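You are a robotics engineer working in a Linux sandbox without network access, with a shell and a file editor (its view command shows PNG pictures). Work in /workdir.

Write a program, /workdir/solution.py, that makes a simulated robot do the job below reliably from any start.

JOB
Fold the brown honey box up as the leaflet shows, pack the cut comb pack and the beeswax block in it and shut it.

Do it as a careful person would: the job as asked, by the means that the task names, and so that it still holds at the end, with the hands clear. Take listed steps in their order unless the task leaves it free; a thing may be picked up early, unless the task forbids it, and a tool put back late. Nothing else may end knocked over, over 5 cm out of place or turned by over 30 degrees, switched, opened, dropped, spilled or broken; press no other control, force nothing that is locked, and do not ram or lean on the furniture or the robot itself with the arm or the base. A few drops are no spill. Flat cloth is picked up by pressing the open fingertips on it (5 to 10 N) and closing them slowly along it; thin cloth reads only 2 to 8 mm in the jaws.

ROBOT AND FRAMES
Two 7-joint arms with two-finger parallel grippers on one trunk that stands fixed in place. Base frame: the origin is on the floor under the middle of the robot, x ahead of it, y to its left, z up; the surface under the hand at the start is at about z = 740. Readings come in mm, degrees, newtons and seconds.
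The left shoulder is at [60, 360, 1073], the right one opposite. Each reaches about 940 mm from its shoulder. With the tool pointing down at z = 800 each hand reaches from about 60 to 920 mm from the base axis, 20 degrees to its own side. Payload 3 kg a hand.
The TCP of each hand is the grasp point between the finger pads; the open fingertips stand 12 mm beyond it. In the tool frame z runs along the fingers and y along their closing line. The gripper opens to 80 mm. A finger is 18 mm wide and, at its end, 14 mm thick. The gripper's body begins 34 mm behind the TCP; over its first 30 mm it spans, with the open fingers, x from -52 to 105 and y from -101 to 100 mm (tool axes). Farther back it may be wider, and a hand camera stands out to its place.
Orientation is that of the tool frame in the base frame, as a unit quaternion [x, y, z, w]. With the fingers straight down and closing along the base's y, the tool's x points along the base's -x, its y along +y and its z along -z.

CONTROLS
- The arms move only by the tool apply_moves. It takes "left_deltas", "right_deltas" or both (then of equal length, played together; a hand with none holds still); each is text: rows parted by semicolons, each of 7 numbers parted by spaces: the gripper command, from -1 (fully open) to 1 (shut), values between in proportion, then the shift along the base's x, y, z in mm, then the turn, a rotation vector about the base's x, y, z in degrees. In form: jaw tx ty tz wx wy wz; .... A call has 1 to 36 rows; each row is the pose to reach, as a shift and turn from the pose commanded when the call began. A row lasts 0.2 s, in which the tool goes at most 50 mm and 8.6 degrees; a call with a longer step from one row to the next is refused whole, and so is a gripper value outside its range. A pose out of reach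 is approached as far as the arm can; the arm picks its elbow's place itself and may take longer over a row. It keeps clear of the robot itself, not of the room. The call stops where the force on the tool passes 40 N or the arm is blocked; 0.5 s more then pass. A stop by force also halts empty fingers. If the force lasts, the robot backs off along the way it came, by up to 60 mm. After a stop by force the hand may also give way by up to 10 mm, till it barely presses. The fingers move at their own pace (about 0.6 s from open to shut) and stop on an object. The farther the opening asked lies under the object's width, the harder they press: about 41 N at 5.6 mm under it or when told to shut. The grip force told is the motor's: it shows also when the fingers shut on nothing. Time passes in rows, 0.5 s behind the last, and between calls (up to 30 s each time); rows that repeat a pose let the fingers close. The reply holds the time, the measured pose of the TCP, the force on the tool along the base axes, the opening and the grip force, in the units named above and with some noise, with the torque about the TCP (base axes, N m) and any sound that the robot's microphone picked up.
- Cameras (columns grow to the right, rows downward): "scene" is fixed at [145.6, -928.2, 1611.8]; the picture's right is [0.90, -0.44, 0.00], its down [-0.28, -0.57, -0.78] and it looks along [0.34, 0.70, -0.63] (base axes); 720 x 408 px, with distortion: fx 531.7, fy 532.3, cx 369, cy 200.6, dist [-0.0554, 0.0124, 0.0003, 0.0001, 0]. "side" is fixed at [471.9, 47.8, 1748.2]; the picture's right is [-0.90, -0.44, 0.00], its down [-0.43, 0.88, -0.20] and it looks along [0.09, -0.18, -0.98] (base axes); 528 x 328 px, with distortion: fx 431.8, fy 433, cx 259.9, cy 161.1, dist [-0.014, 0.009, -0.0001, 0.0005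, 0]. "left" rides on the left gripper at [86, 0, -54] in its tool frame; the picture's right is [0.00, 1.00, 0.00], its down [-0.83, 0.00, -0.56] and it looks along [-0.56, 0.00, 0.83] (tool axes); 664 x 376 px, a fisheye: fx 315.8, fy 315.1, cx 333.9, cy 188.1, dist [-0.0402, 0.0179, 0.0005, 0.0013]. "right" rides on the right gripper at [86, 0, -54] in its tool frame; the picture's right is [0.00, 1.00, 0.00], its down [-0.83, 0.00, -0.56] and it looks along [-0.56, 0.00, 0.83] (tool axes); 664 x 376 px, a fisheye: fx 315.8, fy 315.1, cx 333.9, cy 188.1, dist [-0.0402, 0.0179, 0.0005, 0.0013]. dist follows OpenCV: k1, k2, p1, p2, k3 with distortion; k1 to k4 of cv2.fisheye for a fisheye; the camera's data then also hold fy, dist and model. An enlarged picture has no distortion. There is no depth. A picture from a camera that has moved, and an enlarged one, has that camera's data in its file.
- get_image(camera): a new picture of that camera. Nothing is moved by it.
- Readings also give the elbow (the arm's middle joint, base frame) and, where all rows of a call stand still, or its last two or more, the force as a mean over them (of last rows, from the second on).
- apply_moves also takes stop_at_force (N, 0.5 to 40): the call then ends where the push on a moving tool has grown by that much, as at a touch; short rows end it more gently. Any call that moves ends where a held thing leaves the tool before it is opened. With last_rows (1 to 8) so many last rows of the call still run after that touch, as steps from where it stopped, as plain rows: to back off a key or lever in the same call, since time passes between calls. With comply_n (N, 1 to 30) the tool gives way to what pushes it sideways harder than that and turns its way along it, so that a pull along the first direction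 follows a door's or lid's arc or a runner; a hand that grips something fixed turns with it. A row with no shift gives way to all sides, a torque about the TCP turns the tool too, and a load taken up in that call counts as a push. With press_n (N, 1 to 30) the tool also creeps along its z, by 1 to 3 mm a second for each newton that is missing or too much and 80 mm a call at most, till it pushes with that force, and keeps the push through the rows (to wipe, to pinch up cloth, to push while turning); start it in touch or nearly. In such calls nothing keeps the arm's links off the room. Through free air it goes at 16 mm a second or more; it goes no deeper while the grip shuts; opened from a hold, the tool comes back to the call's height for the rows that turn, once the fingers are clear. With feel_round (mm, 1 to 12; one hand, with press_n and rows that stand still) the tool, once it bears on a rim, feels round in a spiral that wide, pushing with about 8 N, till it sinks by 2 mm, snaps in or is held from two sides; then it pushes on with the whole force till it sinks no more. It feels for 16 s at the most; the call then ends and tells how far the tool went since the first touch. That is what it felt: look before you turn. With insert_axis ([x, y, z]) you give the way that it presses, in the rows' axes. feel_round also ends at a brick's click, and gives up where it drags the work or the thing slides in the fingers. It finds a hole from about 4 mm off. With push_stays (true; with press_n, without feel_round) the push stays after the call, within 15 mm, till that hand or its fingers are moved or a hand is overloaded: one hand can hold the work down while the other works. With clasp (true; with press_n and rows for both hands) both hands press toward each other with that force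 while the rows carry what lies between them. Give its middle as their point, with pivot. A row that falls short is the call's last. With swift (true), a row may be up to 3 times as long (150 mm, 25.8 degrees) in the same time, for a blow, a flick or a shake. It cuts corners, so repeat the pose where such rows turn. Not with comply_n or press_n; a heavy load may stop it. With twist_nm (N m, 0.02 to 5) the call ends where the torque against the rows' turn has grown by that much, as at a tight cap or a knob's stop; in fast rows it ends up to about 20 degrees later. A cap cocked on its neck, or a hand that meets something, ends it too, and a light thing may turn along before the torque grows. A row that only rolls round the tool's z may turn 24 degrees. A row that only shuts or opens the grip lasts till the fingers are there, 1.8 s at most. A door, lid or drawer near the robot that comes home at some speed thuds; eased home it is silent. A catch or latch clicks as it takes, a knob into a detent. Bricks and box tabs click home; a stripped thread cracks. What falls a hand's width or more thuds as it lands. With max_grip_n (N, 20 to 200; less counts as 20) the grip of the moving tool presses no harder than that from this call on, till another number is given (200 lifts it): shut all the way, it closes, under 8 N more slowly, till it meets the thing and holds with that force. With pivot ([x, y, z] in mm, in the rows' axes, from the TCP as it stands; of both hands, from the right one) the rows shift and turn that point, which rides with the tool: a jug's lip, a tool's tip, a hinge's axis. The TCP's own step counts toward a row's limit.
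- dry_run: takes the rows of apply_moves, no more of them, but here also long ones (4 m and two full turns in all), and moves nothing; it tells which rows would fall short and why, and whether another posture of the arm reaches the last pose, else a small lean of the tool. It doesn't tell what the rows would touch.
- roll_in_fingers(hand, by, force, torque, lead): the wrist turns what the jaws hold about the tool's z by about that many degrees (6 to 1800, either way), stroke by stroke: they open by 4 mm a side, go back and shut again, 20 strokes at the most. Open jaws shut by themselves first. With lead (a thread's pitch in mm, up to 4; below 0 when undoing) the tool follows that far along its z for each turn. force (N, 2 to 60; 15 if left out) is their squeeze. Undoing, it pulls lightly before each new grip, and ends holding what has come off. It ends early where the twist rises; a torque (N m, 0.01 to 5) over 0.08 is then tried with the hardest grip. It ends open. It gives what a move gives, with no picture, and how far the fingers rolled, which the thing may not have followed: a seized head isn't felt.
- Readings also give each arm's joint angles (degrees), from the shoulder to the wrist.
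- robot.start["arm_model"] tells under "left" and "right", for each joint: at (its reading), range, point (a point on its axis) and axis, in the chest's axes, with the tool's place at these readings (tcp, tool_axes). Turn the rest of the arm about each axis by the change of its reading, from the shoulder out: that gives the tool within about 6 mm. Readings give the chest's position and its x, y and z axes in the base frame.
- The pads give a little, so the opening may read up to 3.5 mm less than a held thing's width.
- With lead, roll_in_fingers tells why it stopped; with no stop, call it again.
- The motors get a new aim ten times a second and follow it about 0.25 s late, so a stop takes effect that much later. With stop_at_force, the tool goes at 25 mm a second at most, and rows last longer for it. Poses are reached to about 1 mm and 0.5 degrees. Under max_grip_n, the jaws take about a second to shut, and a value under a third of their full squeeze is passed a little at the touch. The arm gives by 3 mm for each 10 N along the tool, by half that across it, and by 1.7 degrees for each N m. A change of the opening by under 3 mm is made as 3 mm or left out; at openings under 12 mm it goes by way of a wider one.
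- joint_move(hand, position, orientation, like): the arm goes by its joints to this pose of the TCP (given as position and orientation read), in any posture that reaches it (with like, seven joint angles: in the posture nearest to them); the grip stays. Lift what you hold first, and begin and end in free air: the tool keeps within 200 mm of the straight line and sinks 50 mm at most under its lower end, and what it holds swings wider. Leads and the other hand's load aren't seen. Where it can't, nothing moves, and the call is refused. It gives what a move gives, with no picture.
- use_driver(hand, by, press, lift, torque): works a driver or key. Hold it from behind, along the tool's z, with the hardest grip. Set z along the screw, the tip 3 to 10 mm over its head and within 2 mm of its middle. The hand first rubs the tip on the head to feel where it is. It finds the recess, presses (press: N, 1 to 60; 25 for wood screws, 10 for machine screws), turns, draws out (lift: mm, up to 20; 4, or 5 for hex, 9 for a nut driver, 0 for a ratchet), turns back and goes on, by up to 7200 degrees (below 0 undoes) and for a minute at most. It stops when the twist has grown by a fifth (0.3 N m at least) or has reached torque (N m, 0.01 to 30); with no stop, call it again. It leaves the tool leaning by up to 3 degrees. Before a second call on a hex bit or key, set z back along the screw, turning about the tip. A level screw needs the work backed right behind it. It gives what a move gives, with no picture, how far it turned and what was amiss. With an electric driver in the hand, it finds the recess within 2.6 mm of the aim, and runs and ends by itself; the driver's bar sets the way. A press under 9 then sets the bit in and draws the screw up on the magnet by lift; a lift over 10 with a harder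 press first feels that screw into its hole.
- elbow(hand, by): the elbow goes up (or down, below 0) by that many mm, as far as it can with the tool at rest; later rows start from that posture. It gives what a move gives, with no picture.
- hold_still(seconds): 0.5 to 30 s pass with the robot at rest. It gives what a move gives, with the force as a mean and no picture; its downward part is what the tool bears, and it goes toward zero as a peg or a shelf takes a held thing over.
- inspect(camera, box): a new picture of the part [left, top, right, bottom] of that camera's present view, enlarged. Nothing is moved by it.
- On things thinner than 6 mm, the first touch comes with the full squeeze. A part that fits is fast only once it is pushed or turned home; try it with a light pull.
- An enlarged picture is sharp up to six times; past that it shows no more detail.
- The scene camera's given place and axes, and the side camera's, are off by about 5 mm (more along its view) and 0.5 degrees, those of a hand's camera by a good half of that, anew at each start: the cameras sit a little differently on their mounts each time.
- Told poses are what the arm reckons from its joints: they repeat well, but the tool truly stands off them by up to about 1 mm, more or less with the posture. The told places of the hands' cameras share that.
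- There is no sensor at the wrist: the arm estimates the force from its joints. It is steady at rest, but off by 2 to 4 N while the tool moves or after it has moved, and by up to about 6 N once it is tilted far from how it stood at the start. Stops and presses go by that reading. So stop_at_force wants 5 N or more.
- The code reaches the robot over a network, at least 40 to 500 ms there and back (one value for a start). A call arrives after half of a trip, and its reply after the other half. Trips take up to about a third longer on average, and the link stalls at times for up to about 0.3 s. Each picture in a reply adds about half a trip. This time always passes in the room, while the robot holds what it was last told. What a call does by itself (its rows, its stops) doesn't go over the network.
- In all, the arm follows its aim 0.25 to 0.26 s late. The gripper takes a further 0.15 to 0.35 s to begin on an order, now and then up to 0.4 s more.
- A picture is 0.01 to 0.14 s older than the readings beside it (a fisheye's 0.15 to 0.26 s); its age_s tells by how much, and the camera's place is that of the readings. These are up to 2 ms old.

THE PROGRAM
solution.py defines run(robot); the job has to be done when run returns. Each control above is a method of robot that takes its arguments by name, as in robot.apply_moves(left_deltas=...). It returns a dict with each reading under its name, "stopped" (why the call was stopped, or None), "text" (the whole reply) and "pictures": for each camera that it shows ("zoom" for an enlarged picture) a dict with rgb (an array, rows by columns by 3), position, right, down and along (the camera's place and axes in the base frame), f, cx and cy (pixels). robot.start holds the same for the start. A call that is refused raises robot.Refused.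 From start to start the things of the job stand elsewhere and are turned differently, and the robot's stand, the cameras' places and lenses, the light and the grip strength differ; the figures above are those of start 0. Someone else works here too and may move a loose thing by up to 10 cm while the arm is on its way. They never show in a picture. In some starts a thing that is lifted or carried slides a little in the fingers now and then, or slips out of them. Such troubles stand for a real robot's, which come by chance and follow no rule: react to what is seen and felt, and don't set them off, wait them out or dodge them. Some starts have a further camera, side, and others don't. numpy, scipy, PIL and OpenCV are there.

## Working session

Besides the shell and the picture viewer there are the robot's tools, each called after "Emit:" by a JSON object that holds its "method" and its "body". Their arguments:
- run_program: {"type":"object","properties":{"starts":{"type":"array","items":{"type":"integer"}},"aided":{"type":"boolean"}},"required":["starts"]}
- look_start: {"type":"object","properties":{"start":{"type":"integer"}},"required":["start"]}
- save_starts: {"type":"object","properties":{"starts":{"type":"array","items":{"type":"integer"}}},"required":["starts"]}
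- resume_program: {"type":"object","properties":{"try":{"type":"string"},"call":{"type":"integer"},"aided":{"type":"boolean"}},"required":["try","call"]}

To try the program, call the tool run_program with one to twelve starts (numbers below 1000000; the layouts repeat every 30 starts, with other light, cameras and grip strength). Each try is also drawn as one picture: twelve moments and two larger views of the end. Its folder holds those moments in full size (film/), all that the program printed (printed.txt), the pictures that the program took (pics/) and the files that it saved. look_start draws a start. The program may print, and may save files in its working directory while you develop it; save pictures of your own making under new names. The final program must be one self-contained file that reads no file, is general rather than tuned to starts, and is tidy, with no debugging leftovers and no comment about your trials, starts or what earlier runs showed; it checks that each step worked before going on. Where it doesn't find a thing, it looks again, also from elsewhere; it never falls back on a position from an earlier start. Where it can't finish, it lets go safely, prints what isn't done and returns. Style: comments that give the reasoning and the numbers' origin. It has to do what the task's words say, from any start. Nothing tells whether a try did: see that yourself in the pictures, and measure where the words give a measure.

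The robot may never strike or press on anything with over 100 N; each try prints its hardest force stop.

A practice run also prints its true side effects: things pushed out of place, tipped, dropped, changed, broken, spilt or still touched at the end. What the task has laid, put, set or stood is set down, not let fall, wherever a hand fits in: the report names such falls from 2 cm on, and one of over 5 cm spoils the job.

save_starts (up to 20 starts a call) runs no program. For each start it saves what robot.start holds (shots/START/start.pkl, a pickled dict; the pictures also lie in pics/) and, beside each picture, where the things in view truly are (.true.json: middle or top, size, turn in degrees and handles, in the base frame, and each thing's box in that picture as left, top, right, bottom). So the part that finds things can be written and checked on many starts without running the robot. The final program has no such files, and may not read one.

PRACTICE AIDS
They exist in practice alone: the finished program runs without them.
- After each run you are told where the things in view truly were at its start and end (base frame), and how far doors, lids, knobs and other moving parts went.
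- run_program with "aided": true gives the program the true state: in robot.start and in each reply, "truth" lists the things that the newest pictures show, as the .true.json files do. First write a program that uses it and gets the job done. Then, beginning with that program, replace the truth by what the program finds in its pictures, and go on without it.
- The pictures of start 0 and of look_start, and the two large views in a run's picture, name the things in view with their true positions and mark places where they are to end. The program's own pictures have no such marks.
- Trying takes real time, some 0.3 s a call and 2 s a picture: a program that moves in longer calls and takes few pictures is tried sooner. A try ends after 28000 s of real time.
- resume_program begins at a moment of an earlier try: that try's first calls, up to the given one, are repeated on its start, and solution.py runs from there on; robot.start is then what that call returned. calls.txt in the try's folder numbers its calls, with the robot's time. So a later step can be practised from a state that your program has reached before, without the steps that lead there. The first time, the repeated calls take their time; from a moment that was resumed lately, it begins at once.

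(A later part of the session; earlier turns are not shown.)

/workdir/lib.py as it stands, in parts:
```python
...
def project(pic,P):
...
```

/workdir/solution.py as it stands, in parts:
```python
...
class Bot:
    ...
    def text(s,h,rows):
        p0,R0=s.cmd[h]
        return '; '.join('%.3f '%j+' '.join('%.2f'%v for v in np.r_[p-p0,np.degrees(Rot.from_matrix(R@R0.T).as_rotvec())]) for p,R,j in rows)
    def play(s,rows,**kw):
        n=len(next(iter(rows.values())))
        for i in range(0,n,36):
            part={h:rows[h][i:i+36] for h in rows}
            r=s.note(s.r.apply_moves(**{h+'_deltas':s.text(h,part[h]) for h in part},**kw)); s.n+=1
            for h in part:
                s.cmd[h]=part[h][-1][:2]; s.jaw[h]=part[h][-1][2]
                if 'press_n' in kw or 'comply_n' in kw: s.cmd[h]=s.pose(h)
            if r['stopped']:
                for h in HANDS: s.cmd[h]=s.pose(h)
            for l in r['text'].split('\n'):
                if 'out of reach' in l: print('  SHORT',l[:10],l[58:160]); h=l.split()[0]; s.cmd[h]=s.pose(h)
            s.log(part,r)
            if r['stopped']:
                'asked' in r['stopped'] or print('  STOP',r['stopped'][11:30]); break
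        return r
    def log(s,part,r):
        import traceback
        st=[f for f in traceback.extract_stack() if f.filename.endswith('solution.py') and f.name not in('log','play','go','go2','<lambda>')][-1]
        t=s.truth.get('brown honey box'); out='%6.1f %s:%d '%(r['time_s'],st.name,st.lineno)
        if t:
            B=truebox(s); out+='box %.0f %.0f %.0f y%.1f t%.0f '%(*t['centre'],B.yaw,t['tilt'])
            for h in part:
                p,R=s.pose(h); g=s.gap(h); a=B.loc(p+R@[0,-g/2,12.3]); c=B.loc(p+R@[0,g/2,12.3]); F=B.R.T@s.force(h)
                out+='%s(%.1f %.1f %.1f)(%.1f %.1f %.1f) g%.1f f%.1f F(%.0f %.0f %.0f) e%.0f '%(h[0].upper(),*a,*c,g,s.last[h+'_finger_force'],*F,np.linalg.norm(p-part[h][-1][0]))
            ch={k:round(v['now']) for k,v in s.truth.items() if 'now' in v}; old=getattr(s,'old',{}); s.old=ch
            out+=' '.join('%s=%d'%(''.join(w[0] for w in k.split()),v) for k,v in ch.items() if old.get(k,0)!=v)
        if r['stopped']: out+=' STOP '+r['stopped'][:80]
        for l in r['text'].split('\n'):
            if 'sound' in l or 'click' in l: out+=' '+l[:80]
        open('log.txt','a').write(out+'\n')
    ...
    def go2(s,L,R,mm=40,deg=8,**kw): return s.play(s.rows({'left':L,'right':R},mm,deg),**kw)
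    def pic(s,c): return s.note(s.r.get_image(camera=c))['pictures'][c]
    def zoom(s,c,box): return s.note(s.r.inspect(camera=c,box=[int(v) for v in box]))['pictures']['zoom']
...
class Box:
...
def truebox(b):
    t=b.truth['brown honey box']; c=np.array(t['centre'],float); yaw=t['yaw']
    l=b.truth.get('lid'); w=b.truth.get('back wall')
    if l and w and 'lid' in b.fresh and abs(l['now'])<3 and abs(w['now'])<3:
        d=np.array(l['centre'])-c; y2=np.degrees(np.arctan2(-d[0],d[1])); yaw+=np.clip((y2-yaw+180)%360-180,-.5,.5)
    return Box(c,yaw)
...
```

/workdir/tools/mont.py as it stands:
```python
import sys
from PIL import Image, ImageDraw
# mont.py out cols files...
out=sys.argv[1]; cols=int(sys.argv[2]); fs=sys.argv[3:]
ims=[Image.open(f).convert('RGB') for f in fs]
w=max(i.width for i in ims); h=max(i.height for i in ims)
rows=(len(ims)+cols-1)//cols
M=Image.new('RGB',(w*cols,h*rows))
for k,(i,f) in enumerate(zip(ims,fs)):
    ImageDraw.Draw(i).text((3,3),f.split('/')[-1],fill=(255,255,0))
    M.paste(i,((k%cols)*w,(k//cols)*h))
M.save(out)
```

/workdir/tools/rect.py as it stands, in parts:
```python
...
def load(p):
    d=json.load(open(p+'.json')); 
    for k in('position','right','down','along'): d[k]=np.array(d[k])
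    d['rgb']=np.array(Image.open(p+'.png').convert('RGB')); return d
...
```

View /workdir/start0/pics/000_scene.png

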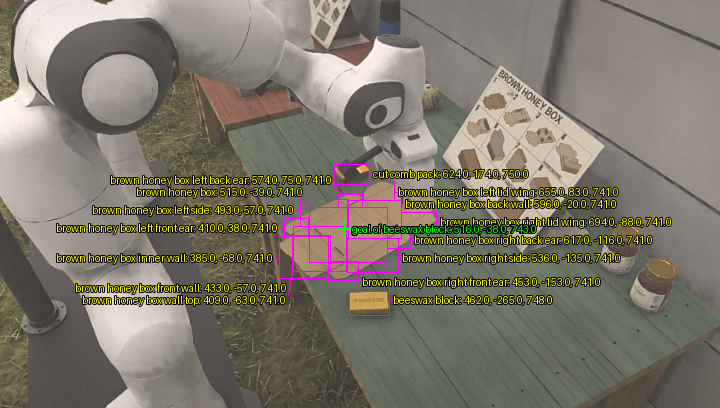

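```bash
cd /workdir && ls runs/042_start5 runs/042_start5/pics && cat shots/5/pics/000_right.json && python3 - <<'E'
import json,glob,pickle,sys,numpy as np,cv2
sys.path.insert(0,'.')
from lib import *
for s in range(30):
    T={}
    for f in sorted(glob.glob(f'shots/{s}/pics/*.true.json')):
        for t in json.load(open(f))['things']: T[t['name']]=t
    st=pickle.load(open(f'shots/{s}/start.pkl','rb'))
    g=lambda n:(T[n]['centre'][:2],T[n]['yaw']) if n in T else None
    print(s,T['brown honey box']['foot_top_z'] if 'brown honey box' in T else None,g('brown honey box'),g('cut comb pack'),g('beeswax block'),g('leaflet'),[ (k,v['centre'][:2]) for k,v in T.items() if 'honey box' not in k and k not in('leaflet','cut comb pack','beeswax block','lid') and 'centre' in v][:2])
print(st.keys()); print(st['pictures']['left'].keys())
E
```

```text
runs/042_start5:
calls.txt
film
film.png
log.txt
pics
printed.txt
solution.py

runs/042_start5/pics:
340_side.json
340_side.png
374_side.json
374_side.png
{"position": [467.2, -301.0, 1120.0], "right": [-0.0005, 1.0, -0.0014], "down": [0.8273, 0.0012, 0.5618], "along": [0.5618, -0.0009, -0.8273], "f": 315.8, "cx": 333.9, "cy": 188.1, "fy": 315.1, "dist": [-0.0402, 0.0179, 0.0005, 0.0013], "model": "fisheye", "age_s": 0.234}0 [740.0, 743.0] ([515.0, -39.0], -77.0) ([624.0, 174.0], 3.0) ([462.0, -265.0], 157.0) None []
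1 [740.0, 743.0] ([507.0, 98.0], -113.0) ([499.0, 313.0], -132.0) ([479.0, -99.0], -107.0) None []
2 [740.0, 743.0] ([577.0, -33.0], -58.0) ([516.0, 313.0], -32.0) ([757.0, -168.0], -11.0) None []
3 [740.0, 743.0] ([538.0, 86.0], -99.0) ([524.0, 250.0], -168.0) ([471.0, -151.0], -34.0) None []
4 [740.0, 743.0] ([445.0, -176.0], -86.0) ([444.0, 139.0], -93.0) ([389.0, -361.0], 20.0) ([879.0, -62.0], -93.0) []
5 [740.0, 743.0] ([481.0, -61.0], -90.0) ([527.0, 220.0], -14.0) ([529.0, -324.0], 92.0) ([885.0, -42.0], -87.0) []
6 [740.0, 743.0] ([562.0, 153.0], 74.0) ([342.0, 330.0], -36.0) ([426.0, -185.0], -56.0) None []
7 [740.0, 743.0] ([477.0, 108.0], 118.0) ([517.0, 340.0], 128.0) ([451.0, -145.0], -134.0) None [('honey jar', [870.0, -260.0])]
8 [740.0, 743.0] ([639.0, 39.0], 140.0) ([649.0, 354.0], -29.0) ([573.0, -238.0], 68.0) None []
9 [740.0, 743.0] ([619.0, 63.0], -89.0) ([568.0, 324.0], -132.0) ([708.0, -135.0], 52.0) None []
10 [740.0, 743.0] ([540.0, 204.0], 62.0) ([707.0, 337.0], -136.0) ([474.0, -95.0], -139.0) None []
11 [740.0, 743.0] ([520.0, 70.0], -161.0) ([321.0, 114.0], 140.0) ([379.0, -272.0], -4.0) None []
12 [740.0, 743.0] ([400.0, 83.0], -69.0) ([327.0, 283.0], -98.0) ([423.0, -177.0], 12.0) None [('ball of twine', [860.0, 510.0])]
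13 [740.0, 743.0] ([464.0, 21.0], -169.0) ([510.0, 227.0], 134.0) ([393.0, -244.0], -38.0) ([778.0, -125.0], -104.0) []
14 [740.0, 743.0] ([489.0, 65.0], -116.0) ([482.0, 302.0], -37.0) ([602.0, -248.0], -179.0) ([865.0, 147.0], -83.0) []
15 [740.0, 743.0] ([490.0, 56.0], -107.0) ([677.0, 151.0], -176.0) ([422.0, -243.0], -177.0) None []
16 [740.0, 743.0] ([535.0, 7.0], 106.0) ([579.0, 220.0], -32.0) ([522.0, -169.0], 171.0) None []
17 [740.0, 743.0] ([425.0, 59.0], -109.0) ([515.0, 274.0], 113.0) ([466.0, -137.0], -133.0) ([778.0, 160.0], -76.0) [('ball of twine', [860.0, 510.0])]
18 [740.0, 743.0] ([451.0, -31.0], -81.0) ([480.0, 270.0], 0.0) ([431.0, -219.0], -26.0) ([809.0, 105.0], -82.0) []
19 [740.0, 743.0] ([438.0, 25.0], -111.0) ([588.0, 242.0], 56.0) ([435.0, -240.0], 111.0) None []
20 [740.0, 743.0] ([379.0, -36.0], -113.0) ([481.0, 194.0], 172.0) ([341.0, -330.0], -169.0) ([798.0, -21.0], -86.0) []
21 [740.0, 743.0] ([472.0, 45.0], 102.0) ([326.0, 191.0], 67.0) ([379.0, -202.0], 102.0) ([816.0, 102.0], -87.0) [('ball of twine', [860.0, 460.0])]
22 [740.0, 743.0] ([468.0, 85.0], -79.0) ([522.0, 446.0], 14.0) ([469.0, -136.0], -147.0) None []
23 [740.0, 743.0] ([406.0, 117.0], -151.0) ([460.0, 320.0], -146.0) ([314.0, -88.0], 129.0) None []
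24 [740.0, 743.0] ([473.0, 143.0], 107.0) ([476.0, 308.0], 28.0) ([470.0, -103.0], 88.0) None []
25 [740.0, 743.0] ([587.0, -10.0], -165.0) ([478.0, 308.0], 175.0) ([414.0, -60.0], -66.0) None []
26 [740.0, 743.0] ([417.0, 133.0], -59.0) ([407.0, 322.0], -63.0) ([304.0, -71.0], 151.0) None []
27 [740.0, 743.0] ([550.0, -29.0], -54.0) ([577.0, 223.0], -73.0) ([454.0, -324.0], 49.0) None []
28 [740.0, 743.0] ([544.0, -92.0], 104.0) ([515.0, 209.0], 146.0) ([624.0, -321.0], -73.0) None []
29 [740.0, 743.0] ([600.0, -17.0], -74.0) ([606.0, 234.0], -32.0) ([471.0, -196.0], 176.0) None []
dict_keys(['stopped', 'text', 'time_s', 'left_position', 'left_orientation', 'left_force', 'left_ft_torque', 'left_finger_gap', 'left_finger_force', 'left_joint angles', 'left_elbow', 'right_position', 'right_orientation', 'right_force', 'right_ft_torque', 'right_finger_gap', 'right_finger_force', 'right_joint angles', 'right_elbow', 'chest position', 'chest axes', 'pictures', 'arm_model'])
dict_keys(['position', 'right', 'down', 'along', 'f', 'cx', 'cy', 'fy', 'dist', 'model', 'age_s', 'rgb'])
```

```bash
cd /workdir && python3 tools/mont.py view/m.png 2 shots/5/pics/000_right.png shots/5/pics/000_left.png shots/11/pics/000_right.png shots/23/pics/000_left.png
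```

```text
(no output)
```

View /workdir/view/m.png

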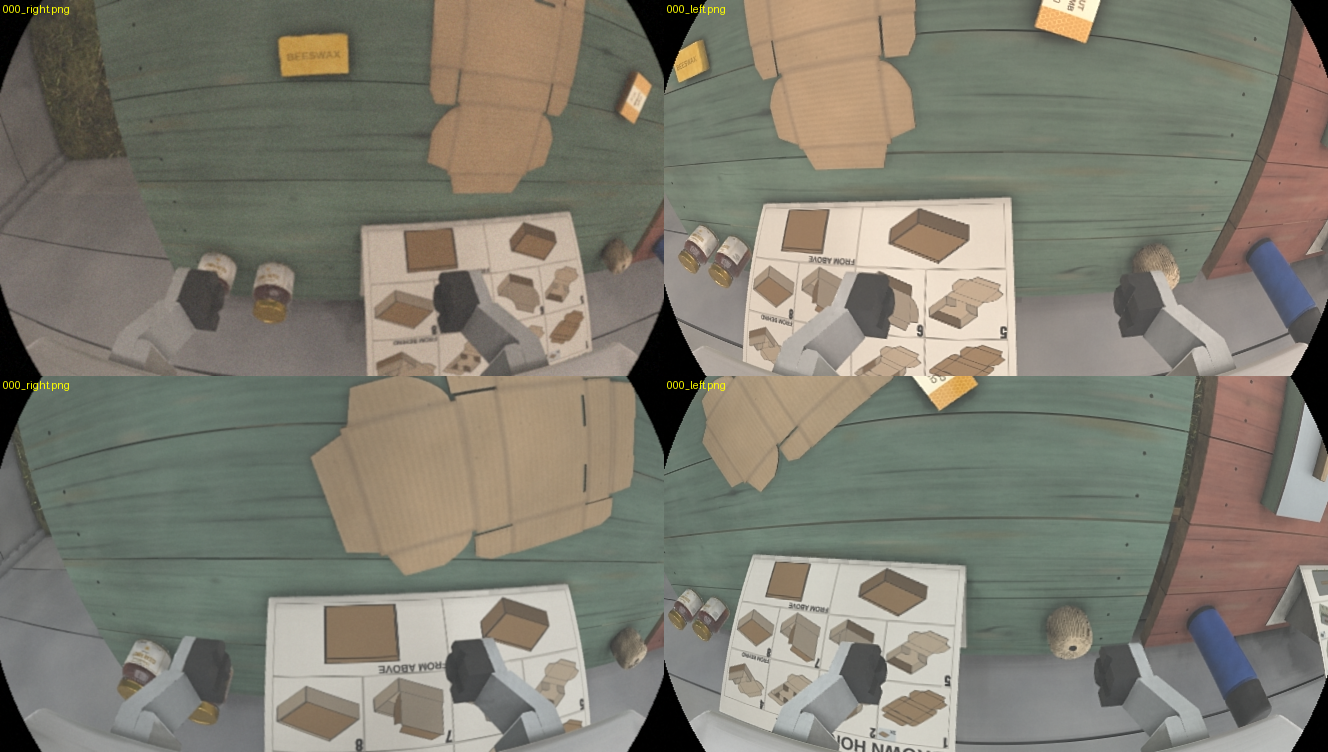

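```bash
cd /workdir && cat > tools/ortho.py <<'E'
import pickle,sys,numpy as np,cv2
sys.path.insert(0,'.')
from lib import *
S=4
X,Y=np.meshgrid(np.arange(1000,150,-S),np.arange(650,-650,-S),indexing='ij')
P=np.stack([X,Y,X*0+740],-1).astype(float)
ims=[]
for s in range(30):
    st=pickle.load(open(f'shots/{s}/start.pkl','rb')); out=np.zeros(X.shape+(3,),np.uint8); got=np.zeros(X.shape,bool)
    for c in ('left','right','side','scene'):
        if c not in st['pictures']: continue
        p=st['pictures'][c]; uv=project(p,P).astype(np.float32); H,W=p['rgb'].shape[:2]
        im=cv2.remap(p['rgb'],uv[...,0],uv[...,1],cv2.INTER_LINEAR); f=im.astype(float)
        ok=(uv[...,0]>0)&(uv[...,0]<W)&(uv[...,1]>0)&(uv[...,1]<H)&(f.sum(-1)>60)
        green=ok&(f[...,1]-f[...,0]>6)
        put=(ok&(out.sum(-1)==0))|(green&~got); out[put]=im[put]; got|=green
    for x in (300,700): out[(1000-x)//S,::3]=255
    for y in (-450,0,450): out[::3,(650-y)//S]=255
    cv2.putText(out,str(s),(5,15),0,.5,(255,255,0)); ims.append(out)
M=np.vstack([np.hstack(ims[i:i+5]) for i in range(0,30,5)])
cv2.imwrite('view/ortho.png',M[...,::-1])
E
python3 tools/ortho.py
```

```text
(no output)
```

View /workdir/view/ortho.png

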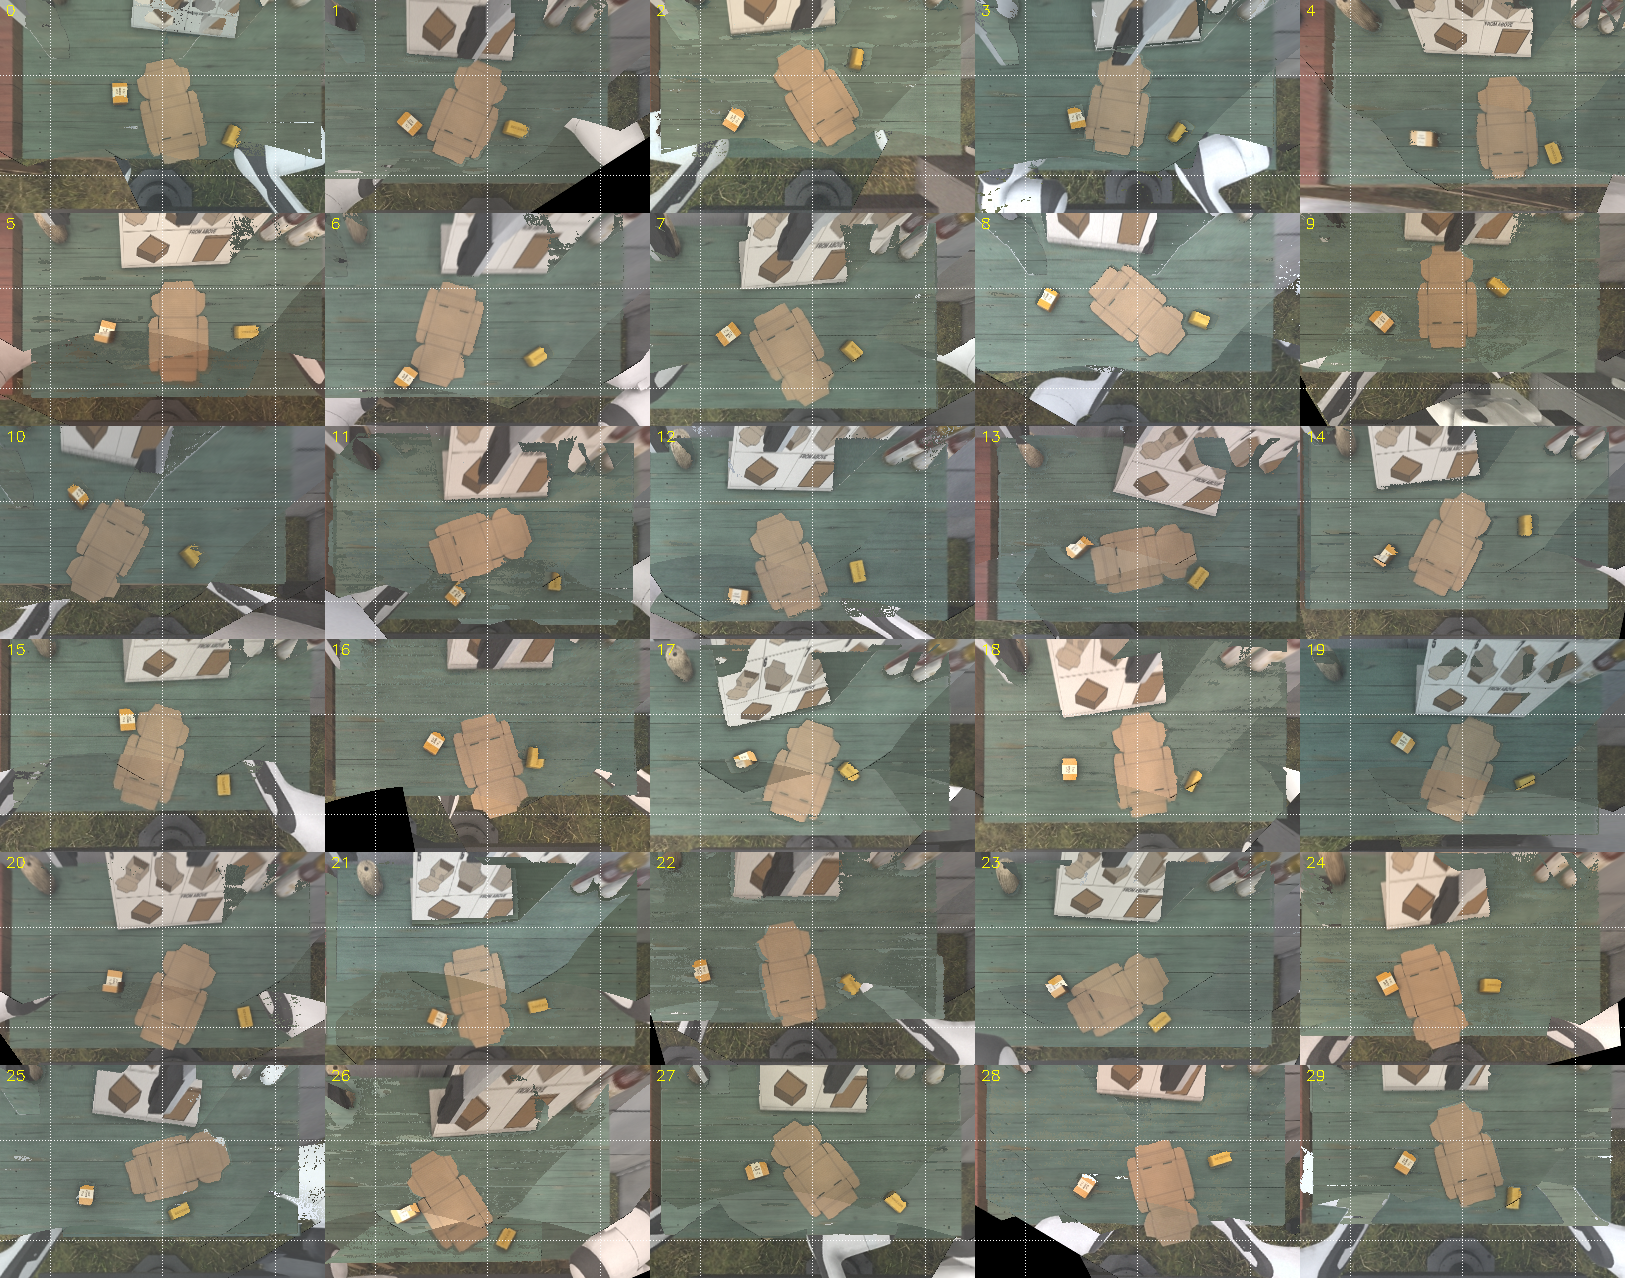

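```bash
cd /workdir && python3 tools/rect.py
```

```text
[(24.5, -55.75), (25.5, -57.75), (58.5, -57.75), (60.5, -57.0), (60.25, -53.5), (58.5, -53.0), (25.5, -53.25)]
[(-58.25, -55.0), (-57.25, -57.75), (-24.75, -58.0), (-22.0, -57.0), (-22.0, -54.25), (-23.75, -53.25), (-54.5, -53.25), (-57.5, -53.75)]
[(-67.75, -151.75), (-69.0, -150.5), (-72.0, -106.25), (-75.75, -105.0), (-76.25, -101.5), (-77.0, -101.25), (-76.5, -104.25), (-77.25, -104.5), (-78.0, -113.5), (-104.75, -114.0), (-115.25, -94.0), (-115.75, -83.0), (-114.75, -61.0), (-116.75, -59.0), (-117.25, 3.75), (-116.75, 56.5), (-115.0, 58.25), (-114.75, 87.25), (-105.5, 105.5), (-98.5, 106.5), (-78.5, 106.25), (-77.5, 104.75), (-77.75, 59.0), (-76.25, 57.0), (-75.0, 58.0), (-74.25, 61.25), (-74.75, 101.25), (-73.75, 103.0), (-71.5, 103.0), (-70.75, 105.25), (-71.5, 108.25), (-80.0, 111.5), (-90.75, 121.5), (-98.75, 134.25), (-104.5, 146.25), (-105.0, 192.75), (-101.75, 195.5), (-71.75, 207.25), (-71.0, 213.0), (-69.5, 214.25), (-65.75, 214.75), (-64.25, 217.25), (-56.5, 242.0), (-53.5, 248.0), (54.75, 248.0), (56.5, 246.0), (66.5, 215.75), (67.5, 214.25), (71.25, 214.0), (72.75, 212.5), (73.5, 207.0), (103.5, 195.25), (106.0, 193.75), (106.5, 192.0), (106.75, 146.5), (100.0, 133.25), (92.75, 122.0), (85.5, 114.0), (78.25, 109.25), (73.75, 108.5), (72.5, 107.25), (72.5, 105.25), (73.75, 103.0), (74.75, 103.25), (76.75, 101.5), (76.5, 60.25), (78.0, 57.25), (79.75, 58.0), (79.75, 105.75), (81.0, 106.5), (106.5, 106.25), (110.0, 101.0), (117.0, 86.25), (117.0, 58.0), (119.0, 56.75), (119.5, 17.75), (119.0, -58.75), (117.25, -60.25), (117.5, -93.5), (111.75, -106.0), (107.0, -113.5), (80.5, -113.5), (79.75, -111.5), (79.75, -100.25), (78.25, -100.5), (78.5, -104.25), (74.0, -106.25), (71.5, -150.5), (70.5, -151.5),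 (60.5, -151.75), (58.0, -154.5), (55.25, -155.0), (27.75, -154.75), (25.0, -152.0), (18.0, -151.5), (-21.5, -151.75), (-24.75, -154.5), (-54.75, -154.75), (-58.5, -151.75)]
```

View /workdir/view/rect.png

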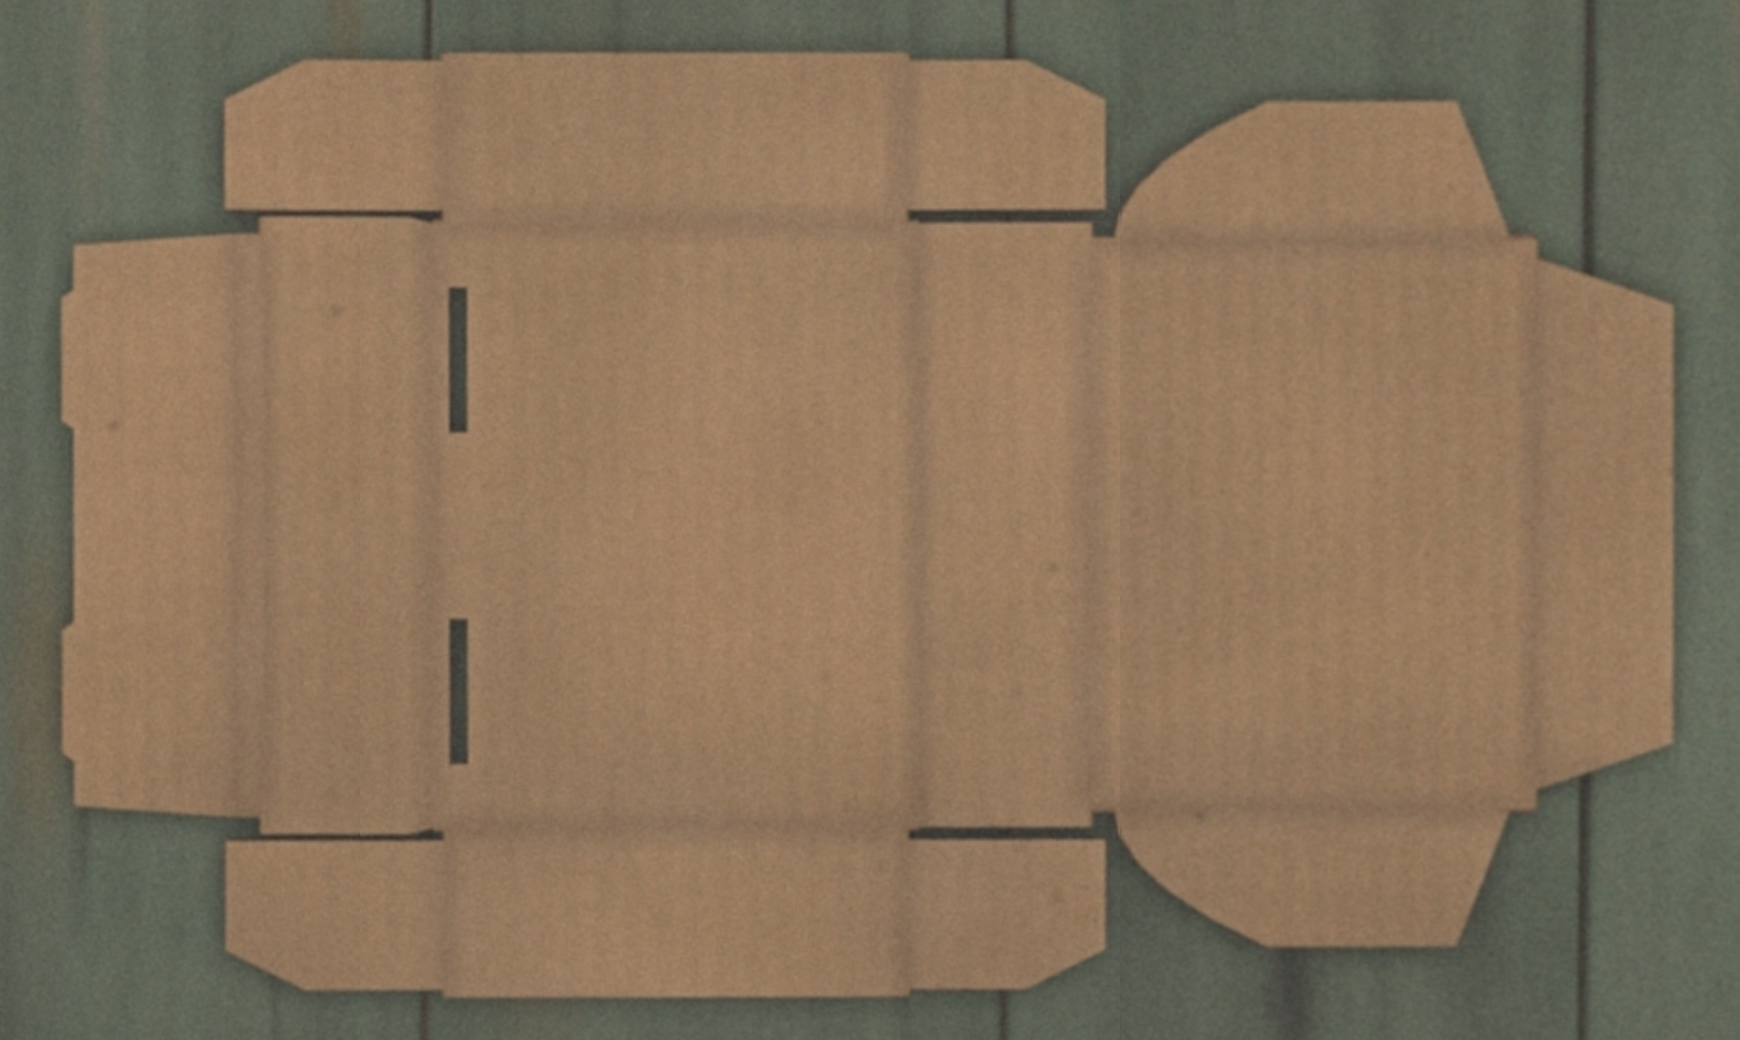

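```bash
cd /workdir && mkdir -p src dev && cat > src/a_core.py <<'E'
"""Folds the honey box from its flat blank, packs the comb pack and the wax block in it and shuts it.

Lengths are in mm, angles in degrees, forces in N. Most places are given in the box's own frame: the
origin lies on the table under the middle of the bottom, Y runs towards the lid, X along the back wall.
A waypoint is (TCP position, tool rotation, finger gap), with a gap of None to leave the fingers alone.
"""
import cv2
import numpy as np
from scipy.optimize import brentq
from scipy.spatial.transform import Rotation

HANDS = ("left", "right")
OUTWARD = {"left": 1, "right": -1}
UP = np.array([0.0, 0.0, 1.0])
TABLE = 740.0       # height of the table top
TIP = 12.3          # the fingertips stand this far beyond the TCP
FINGER = 14.0       # thickness of a fingertip along the closing line
CORNER = 9.0        # half the width of a fingertip
GIVE = 0.3          # the arm yields this many mm per N along the tool, so depth sets a pressing force


class Trouble(Exception):
    """A step cannot go on as planned."""


def cs(angle):
    return np.array([np.cos(np.radians(angle)), np.sin(np.radians(angle))])


def wrap(angle, period=360):
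    return (angle + period / 2) % period - period / 2


def turn(axis, angle):
    """Rotation matrix about a unit axis."""
    return cv2.Rodrigues(np.asarray(axis, float) * np.radians(angle))[0]


def steps(first, last, step):
    """Values from just after first up to last, at most one step apart."""
    return np.linspace(first, last, int(abs(last - first) / step) + 2)[1:]


def shifted(waypoint, by, gap=None):
    return waypoint[0] + by, waypoint[1], gap


class Frame:
    """A place on the table and a turn about the vertical."""

    def __init__(self, x, y, yaw):
        self.origin = np.array([x, y, TABLE], float)
        self.yaw = yaw
        self.axes = turn(UP, yaw)

    def vector(self, x, y, z=0.0):
        return self.axes @ [x, y, z]

    def point(self, x, y, z=0.0):
        return self.origin + self.vector(x, y, z)

    def local(self, point):
        return (point - self.origin) @ self.axes

    def tool(self, azimuth, lean=0.0):
        """Fingers down, the hand camera towards azimuth, the wrist leaning towards the camera's side."""
        return self.axes @ turn(UP, azimuth) @ turn([0, 1, 0], lean) @ np.diag([1.0, -1.0, -1.0])

    def tip(self, x, y, z, azimuth, lean=0.0, gap=None, corner=0):
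        """Waypoint with the fingertips' middle at x, y, z; corner +1 or -1 puts their camera-side or far edge there."""
        rotation = self.tool(azimuth, lean)
        return self.point(x, y, z) - rotation @ [corner * CORNER, 0, TIP], rotation, gap


WORLD = Frame(0, 0, 0)


class Arms:
    """Moves the hands along waypoints and keeps the newest readings."""

    def __init__(self, robot):
        self.robot = robot
        self.readings = dict(robot.start)
        self.aim = {hand: (*self.pose(hand), self.gap(hand)) for hand in HANDS}

    def pose(self, hand):
        return (np.array(self.readings[hand + "_position"], float),
                Rotation.from_quat(self.readings[hand + "_orientation"]).as_matrix())

    def gap(self, hand):
        return self.readings[hand + "_finger_gap"]

    def grip(self, hand):
        return self.readings[hand + "_finger_force"]

    def push(self, hand):
        """How hard the hand bears down."""
        return self.readings[hand + "_force"][2]

    def call(self, control, **arguments):
        try:
            reply = getattr(self.robot, control)(**arguments)
        except self.robot.Refused as refusal:
            raise Trouble(f"{control} was refused: {refusal}") from refusal
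        self.readings.update(reply)
        return reply

    def wait(self, seconds):
        self.call("hold_still", seconds=seconds)

    def move(self, hand, *path, **options):
        return self.move_both({hand: path}, **options)

    def move_both(self, paths, mm=40, deg=8, **options):
        """Plays equally long paths together, at most mm and deg per row (0.2 s). Returns the replies' text."""
        rows = {hand: [self.aim[hand]] for hand in paths}
        for goals in zip(*paths.values()):
            legs = [(rows[hand], rows[hand][-1], goal) for hand, goal in zip(paths, goals)]
            swings = [Rotation.from_matrix(goal[1] @ start[1].T).as_rotvec() for _, start, goal in legs]
            count = int(np.ceil(max(1.0, np.degrees(np.linalg.norm(swings, axis=1).max()) / deg,
                                    *(np.linalg.norm(goal[0] - start[0]) / mm for _, start, goal in legs)) - 1e-6))
            for (made, start, goal), swing in zip(legs, swings):
                gap = start[2] if goal[2] is None else goal[2]
                made += [(start[0] + t * (goal[0] - start[0]), cv2.Rodrigues(t * swing)[0] @ start[1], gap)
                         for t in np.arange(1, count + 1) / count]
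        total = len(next(iter(rows.values())))
        return " ".join(self.send({hand: made[first:first + 36] for hand, made in rows.items()}, options)
                        for first in range(1, total, 36))

    def send(self, rows, options):
        deltas = {}
        for hand, made in rows.items():
            position, rotation, _ = self.aim[hand]
            deltas[hand + "_deltas"] = "; ".join(
                " ".join(f"{value:.3f}" for value in (
                    np.clip(1 - gap / 40, -1, 1), *(p - position),
                    *Rotation.from_matrix(r @ rotation.T).as_rotvec(degrees=True)))
                for p, r, gap in made)
        reply = self.call("apply_moves", **deltas, **options)
        self.aim.update({hand: made[-1] for hand, made in rows.items()})
        short = [line for line in reply["text"].splitlines() if "out of reach" in line]
        # After a stop or a row that fell short, the robot counts from where the hand really is.
        for hand in HANDS:
            if reply["stopped"] or any(line.startswith(hand) for line in short):
                self.aim[hand] = (*self.pose(hand), self.aim[hand][2])
        if reply["stopped"] or short:
            raise Trouble(reply["stopped"] or short[0])
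        return reply["text"]
E
cat > dev/log.py <<'E'

# ---------------------------------------------------------------- development only
import traceback, pickle
np.set_printoptions(precision=1, suppress=True, linewidth=200)
TRUTH = {}
def note_truth(r):
    t = r.get('truth')
    if t:
        for x in (t['things'] if isinstance(t, dict) else t):
            TRUTH[x['name'].replace('brown honey box ', '') if x['name'] != 'lid' else 'jar lid'] = dict(x, t=r['time_s'])
def true_frame(name='brown honey box'):
    t = TRUTH[name]; c = np.array(t['centre'], float); yaw = t['yaw']
    l, w = TRUTH.get('lid'), TRUTH.get('back wall')
    if name == 'brown honey box' and l and w and l['t'] == t['t'] and abs(l['now']) < 3 and abs(w['now']) < 3:
        d = np.array(l['centre']) - c; yaw += np.clip(wrap(np.degrees(np.arctan2(-d[0], d[1])) - yaw), -.5, .5)
    return Frame(c[0], c[1], yaw)
def log(*a): open('log.txt', 'a').write(' '.join(str(x) for x in a) + '\n')
_call = Arms.call; _old = {}
def call(s, control, **k):
    r = _call(s, control, **k); note_truth(r); s.n = getattr(s, 'n', 0) + 1
    st = [f for f in traceback.extract_stack() if f.filename.endswith('solution.py') and f.name not in ('call', 'send', 'move', 'move_both', '<genexpr>', '<lambda>', 'wait')][-1]
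    out = '%3d %6.1f %s:%d ' % (s.n, r['time_s'], st.name, st.lineno)
    B = WORLD
    if 'brown honey box' in TRUTH:
        t = TRUTH['brown honey box']; B = true_frame(); out += 'box %.0f %.0f %.0f y%.1f t%.0f ' % (*t['centre'], B.yaw, t['tilt'])
    elif getattr(s, 'job', None) is not None and getattr(s.job, 'box', None) is not None: B = s.job.box
    for h in HANDS:
        if h + '_deltas' in k:
            p, R = s.pose(h); g = s.gap(h); a = B.local(p + R @ [0, -g / 2, TIP]); c = B.local(p + R @ [0, g / 2, TIP]); F = B.axes.T @ r[h + '_force']
            out += '%s(%.1f %.1f %.1f)(%.1f %.1f %.1f) g%.1f f%.1f F(%.0f %.0f %.0f) ' % (h[0].upper(), *a, *c, g, s.grip(h), *F)
    if control != 'apply_moves': out += control + ' '
    for n, v in TRUTH.items():
        if 'now' in v and _old.get(n, 0) != round(v['now']): _old[n] = round(v['now']); out += '%s=%d ' % (''.join(w[0] for w in n.split()), _old[n])
    if r.get('stopped'): out += 'STOP ' + r['stopped'][:90]
    for l in r['text'].split('\n'):
        if 'heard' in l or 'out of reach' in l: out += ' ' + l[:150]
    log(out)
    if control == 'get_image' and r.get('truth'): pickle.dump((s.n, k['camera'], r['time_s'], dict(TRUTH), [s.pose(h) for h in HANDS]), open('truth.pkl', 'ab'))
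    return r
Arms.call = call
E
cat > dev/g1.py <<'E'
HOME = {h: WORLD.tip(430, 330 * OUTWARD[h], 230, 90 * OUTWARD[h]) for h in HANDS}
def view(F, x, y, az, dist, lean=0):
    R = F.tool(az, lean); along = R @ turn([0, 1, 0], 6) @ [-0.56, 0, 0.83]
    return F.point(x, y) - dist * along - R @ [86, 0, -54], R, None
def carry(a, h, name, to, az2):
    a.call('get_image', camera=h)
    for k in range(3):
        T = true_frame(name); t = TRUTH[name]; mid = np.degrees(np.arctan2(T.origin[1] - 360 * OUTWARD[h], T.origin[0] - 60)) + 135 * OUTWARD[h]
        az = mid + wrap(T.yaw - mid, 180); z = t['size'][2] - 11
        a.move(h, WORLD.tip(*T.origin[:2], 150, az, gap=80), WORLD.tip(*T.origin[:2], 90, az)); a.call('get_image', camera=h)
        if np.linalg.norm(true_frame(name).origin - T.origin) < 3: break
    a.move(h, WORLD.tip(*T.origin[:2], z, az), mm=15); a.move(h, WORLD.tip(*T.origin[:2], z, az, gap=0), max_grip_n=20)
    az2 = az if az2 is None else az2
    a.move(h, WORLD.tip(*T.origin[:2], z + 12, az), WORLD.tip(to[0], max(to[1], -290), z + 12, az2), WORLD.tip(*to, z + 12, az2), WORLD.tip(*to, z + 4, az2), mm=30)
    a.move(h, WORLD.tip(*to, z, az2), mm=1.5); a.move(h, WORLD.tip(*to, z, az2, gap=80), max_grip_n=200); a.move(h, WORLD.tip(*to, 90, az2), HOME[h])
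def run(robot):
    import time
    a = Arms(robot); note_truth(robot.start); t0 = time.time()
    a.move_both({h: [WORLD.tip(500, 330 * OUTWARD[h], 290, 90 * OUTWARD[h], -15)] * 2 for h in HANDS})
    for h in HANDS: a.call('get_image', camera=h)
    GX = {13: 440, 16: 530, 8: 520}.get(13 if TRUTH['brown honey box']['centre'][0] < 480 else 16 if TRUTH['brown honey box']['centre'][0] < 600 else 8)
    carry(a, 'right', 'beeswax block', (GX + 65, -400), -90)
    carry(a, 'left', 'cut comb pack', (430, -250 if GX != 440 else -270) if GX != 520 else (420, 30), None)
    carry(a, 'right', 'cut comb pack', (GX - 65, -400), -90)
    a.call('get_image', camera='right'); B = true_frame(); c = B.point(0, 48); az = -100 + B.yaw / 2
    P = lambda x, y, z, az: WORLD.tip(x, y, z, az)
    a.move('right', P(*c[:2], 120, az), P(*c[:2], 7, az)); a.move('right', P(*c[:2], -0.5, az), mm=1.3)
    tx = GX - (40 if GX == 440 else 0)
    a.move('right', P(tx, c[1], -0.5, az), P(tx, 3, -0.5, az), mm=20)
    a.move('right', P(tx, 3, -0.5, az - B.yaw / 2), P(tx, 3, -0.5, az - B.yaw), P(GX, 3, -0.5, az - B.yaw), mm=20, deg=6)
    a.move('right', P(GX, 3, 100, az - B.yaw), HOME['right']); G = Frame(GX, -45, 0)
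    for az, d, lean in ((-150, 340, 0), (-90, 400, -20), (-30, 340, 0), (-90, 300, 0)):
        a.move_both({'right': [view(G, 0, 10, az, d, lean)] * 2, 'left': [view(G, 0, 80, az + 180, d, lean)] * 2}) if lean == 0 else a.move_both({'right': [view(G, 0, -40, az, d, lean)] * 2, 'left': [view(G, 0, 140, az + 180, d, lean)] * 2})
        for h in HANDS: a.call('get_image', camera=h)
    print(true_frame().origin, true_frame().yaw, a.readings['time_s'], t0 % 10000, time.time() % 10000)
E
cat > mk <<'E'
#!/bin/bash
cat "$@" > solution.py
E
chmod +x mk; ./mk src/a_core.py dev/log.py dev/g1.py; python3 - <<'E'
import json,glob,sys
sys.path.insert(0,'.')
print({(t['name'],tuple(t['size'])) for f in glob.glob('shots/*/pics/*.true.json') for t in json.load(open(f))['things'] if 'size' in t})
import solution as S, lib, numpy as np
print(np.abs(S.Frame(0,0,20).tool(-70,25)-lib.Box([0,0],20).hand(-70,25)).max())
print(S.turn([0,1,0],6)@[-0.56,0,0.83])
E
```

```text
{('cut comb pack', (82.0, 56.0, 20.0)), ('brown honey box inside', (126.0, 86.0)), ('leaflet', (420.0, 193.0, 265.0)), ('lid', (60.0, 59.0, 14.0)), ('brown honey box', (153.0, 123.0, 3.0)), ('ball of twine', (73.0, 73.0, 70.0)), ('honey jar', (70.0, 70.0, 96.0)), ('beeswax block', (80.0, 48.0, 17.0))}
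1.1102230246251565e-16
[-0.5  0.   0.9]
```

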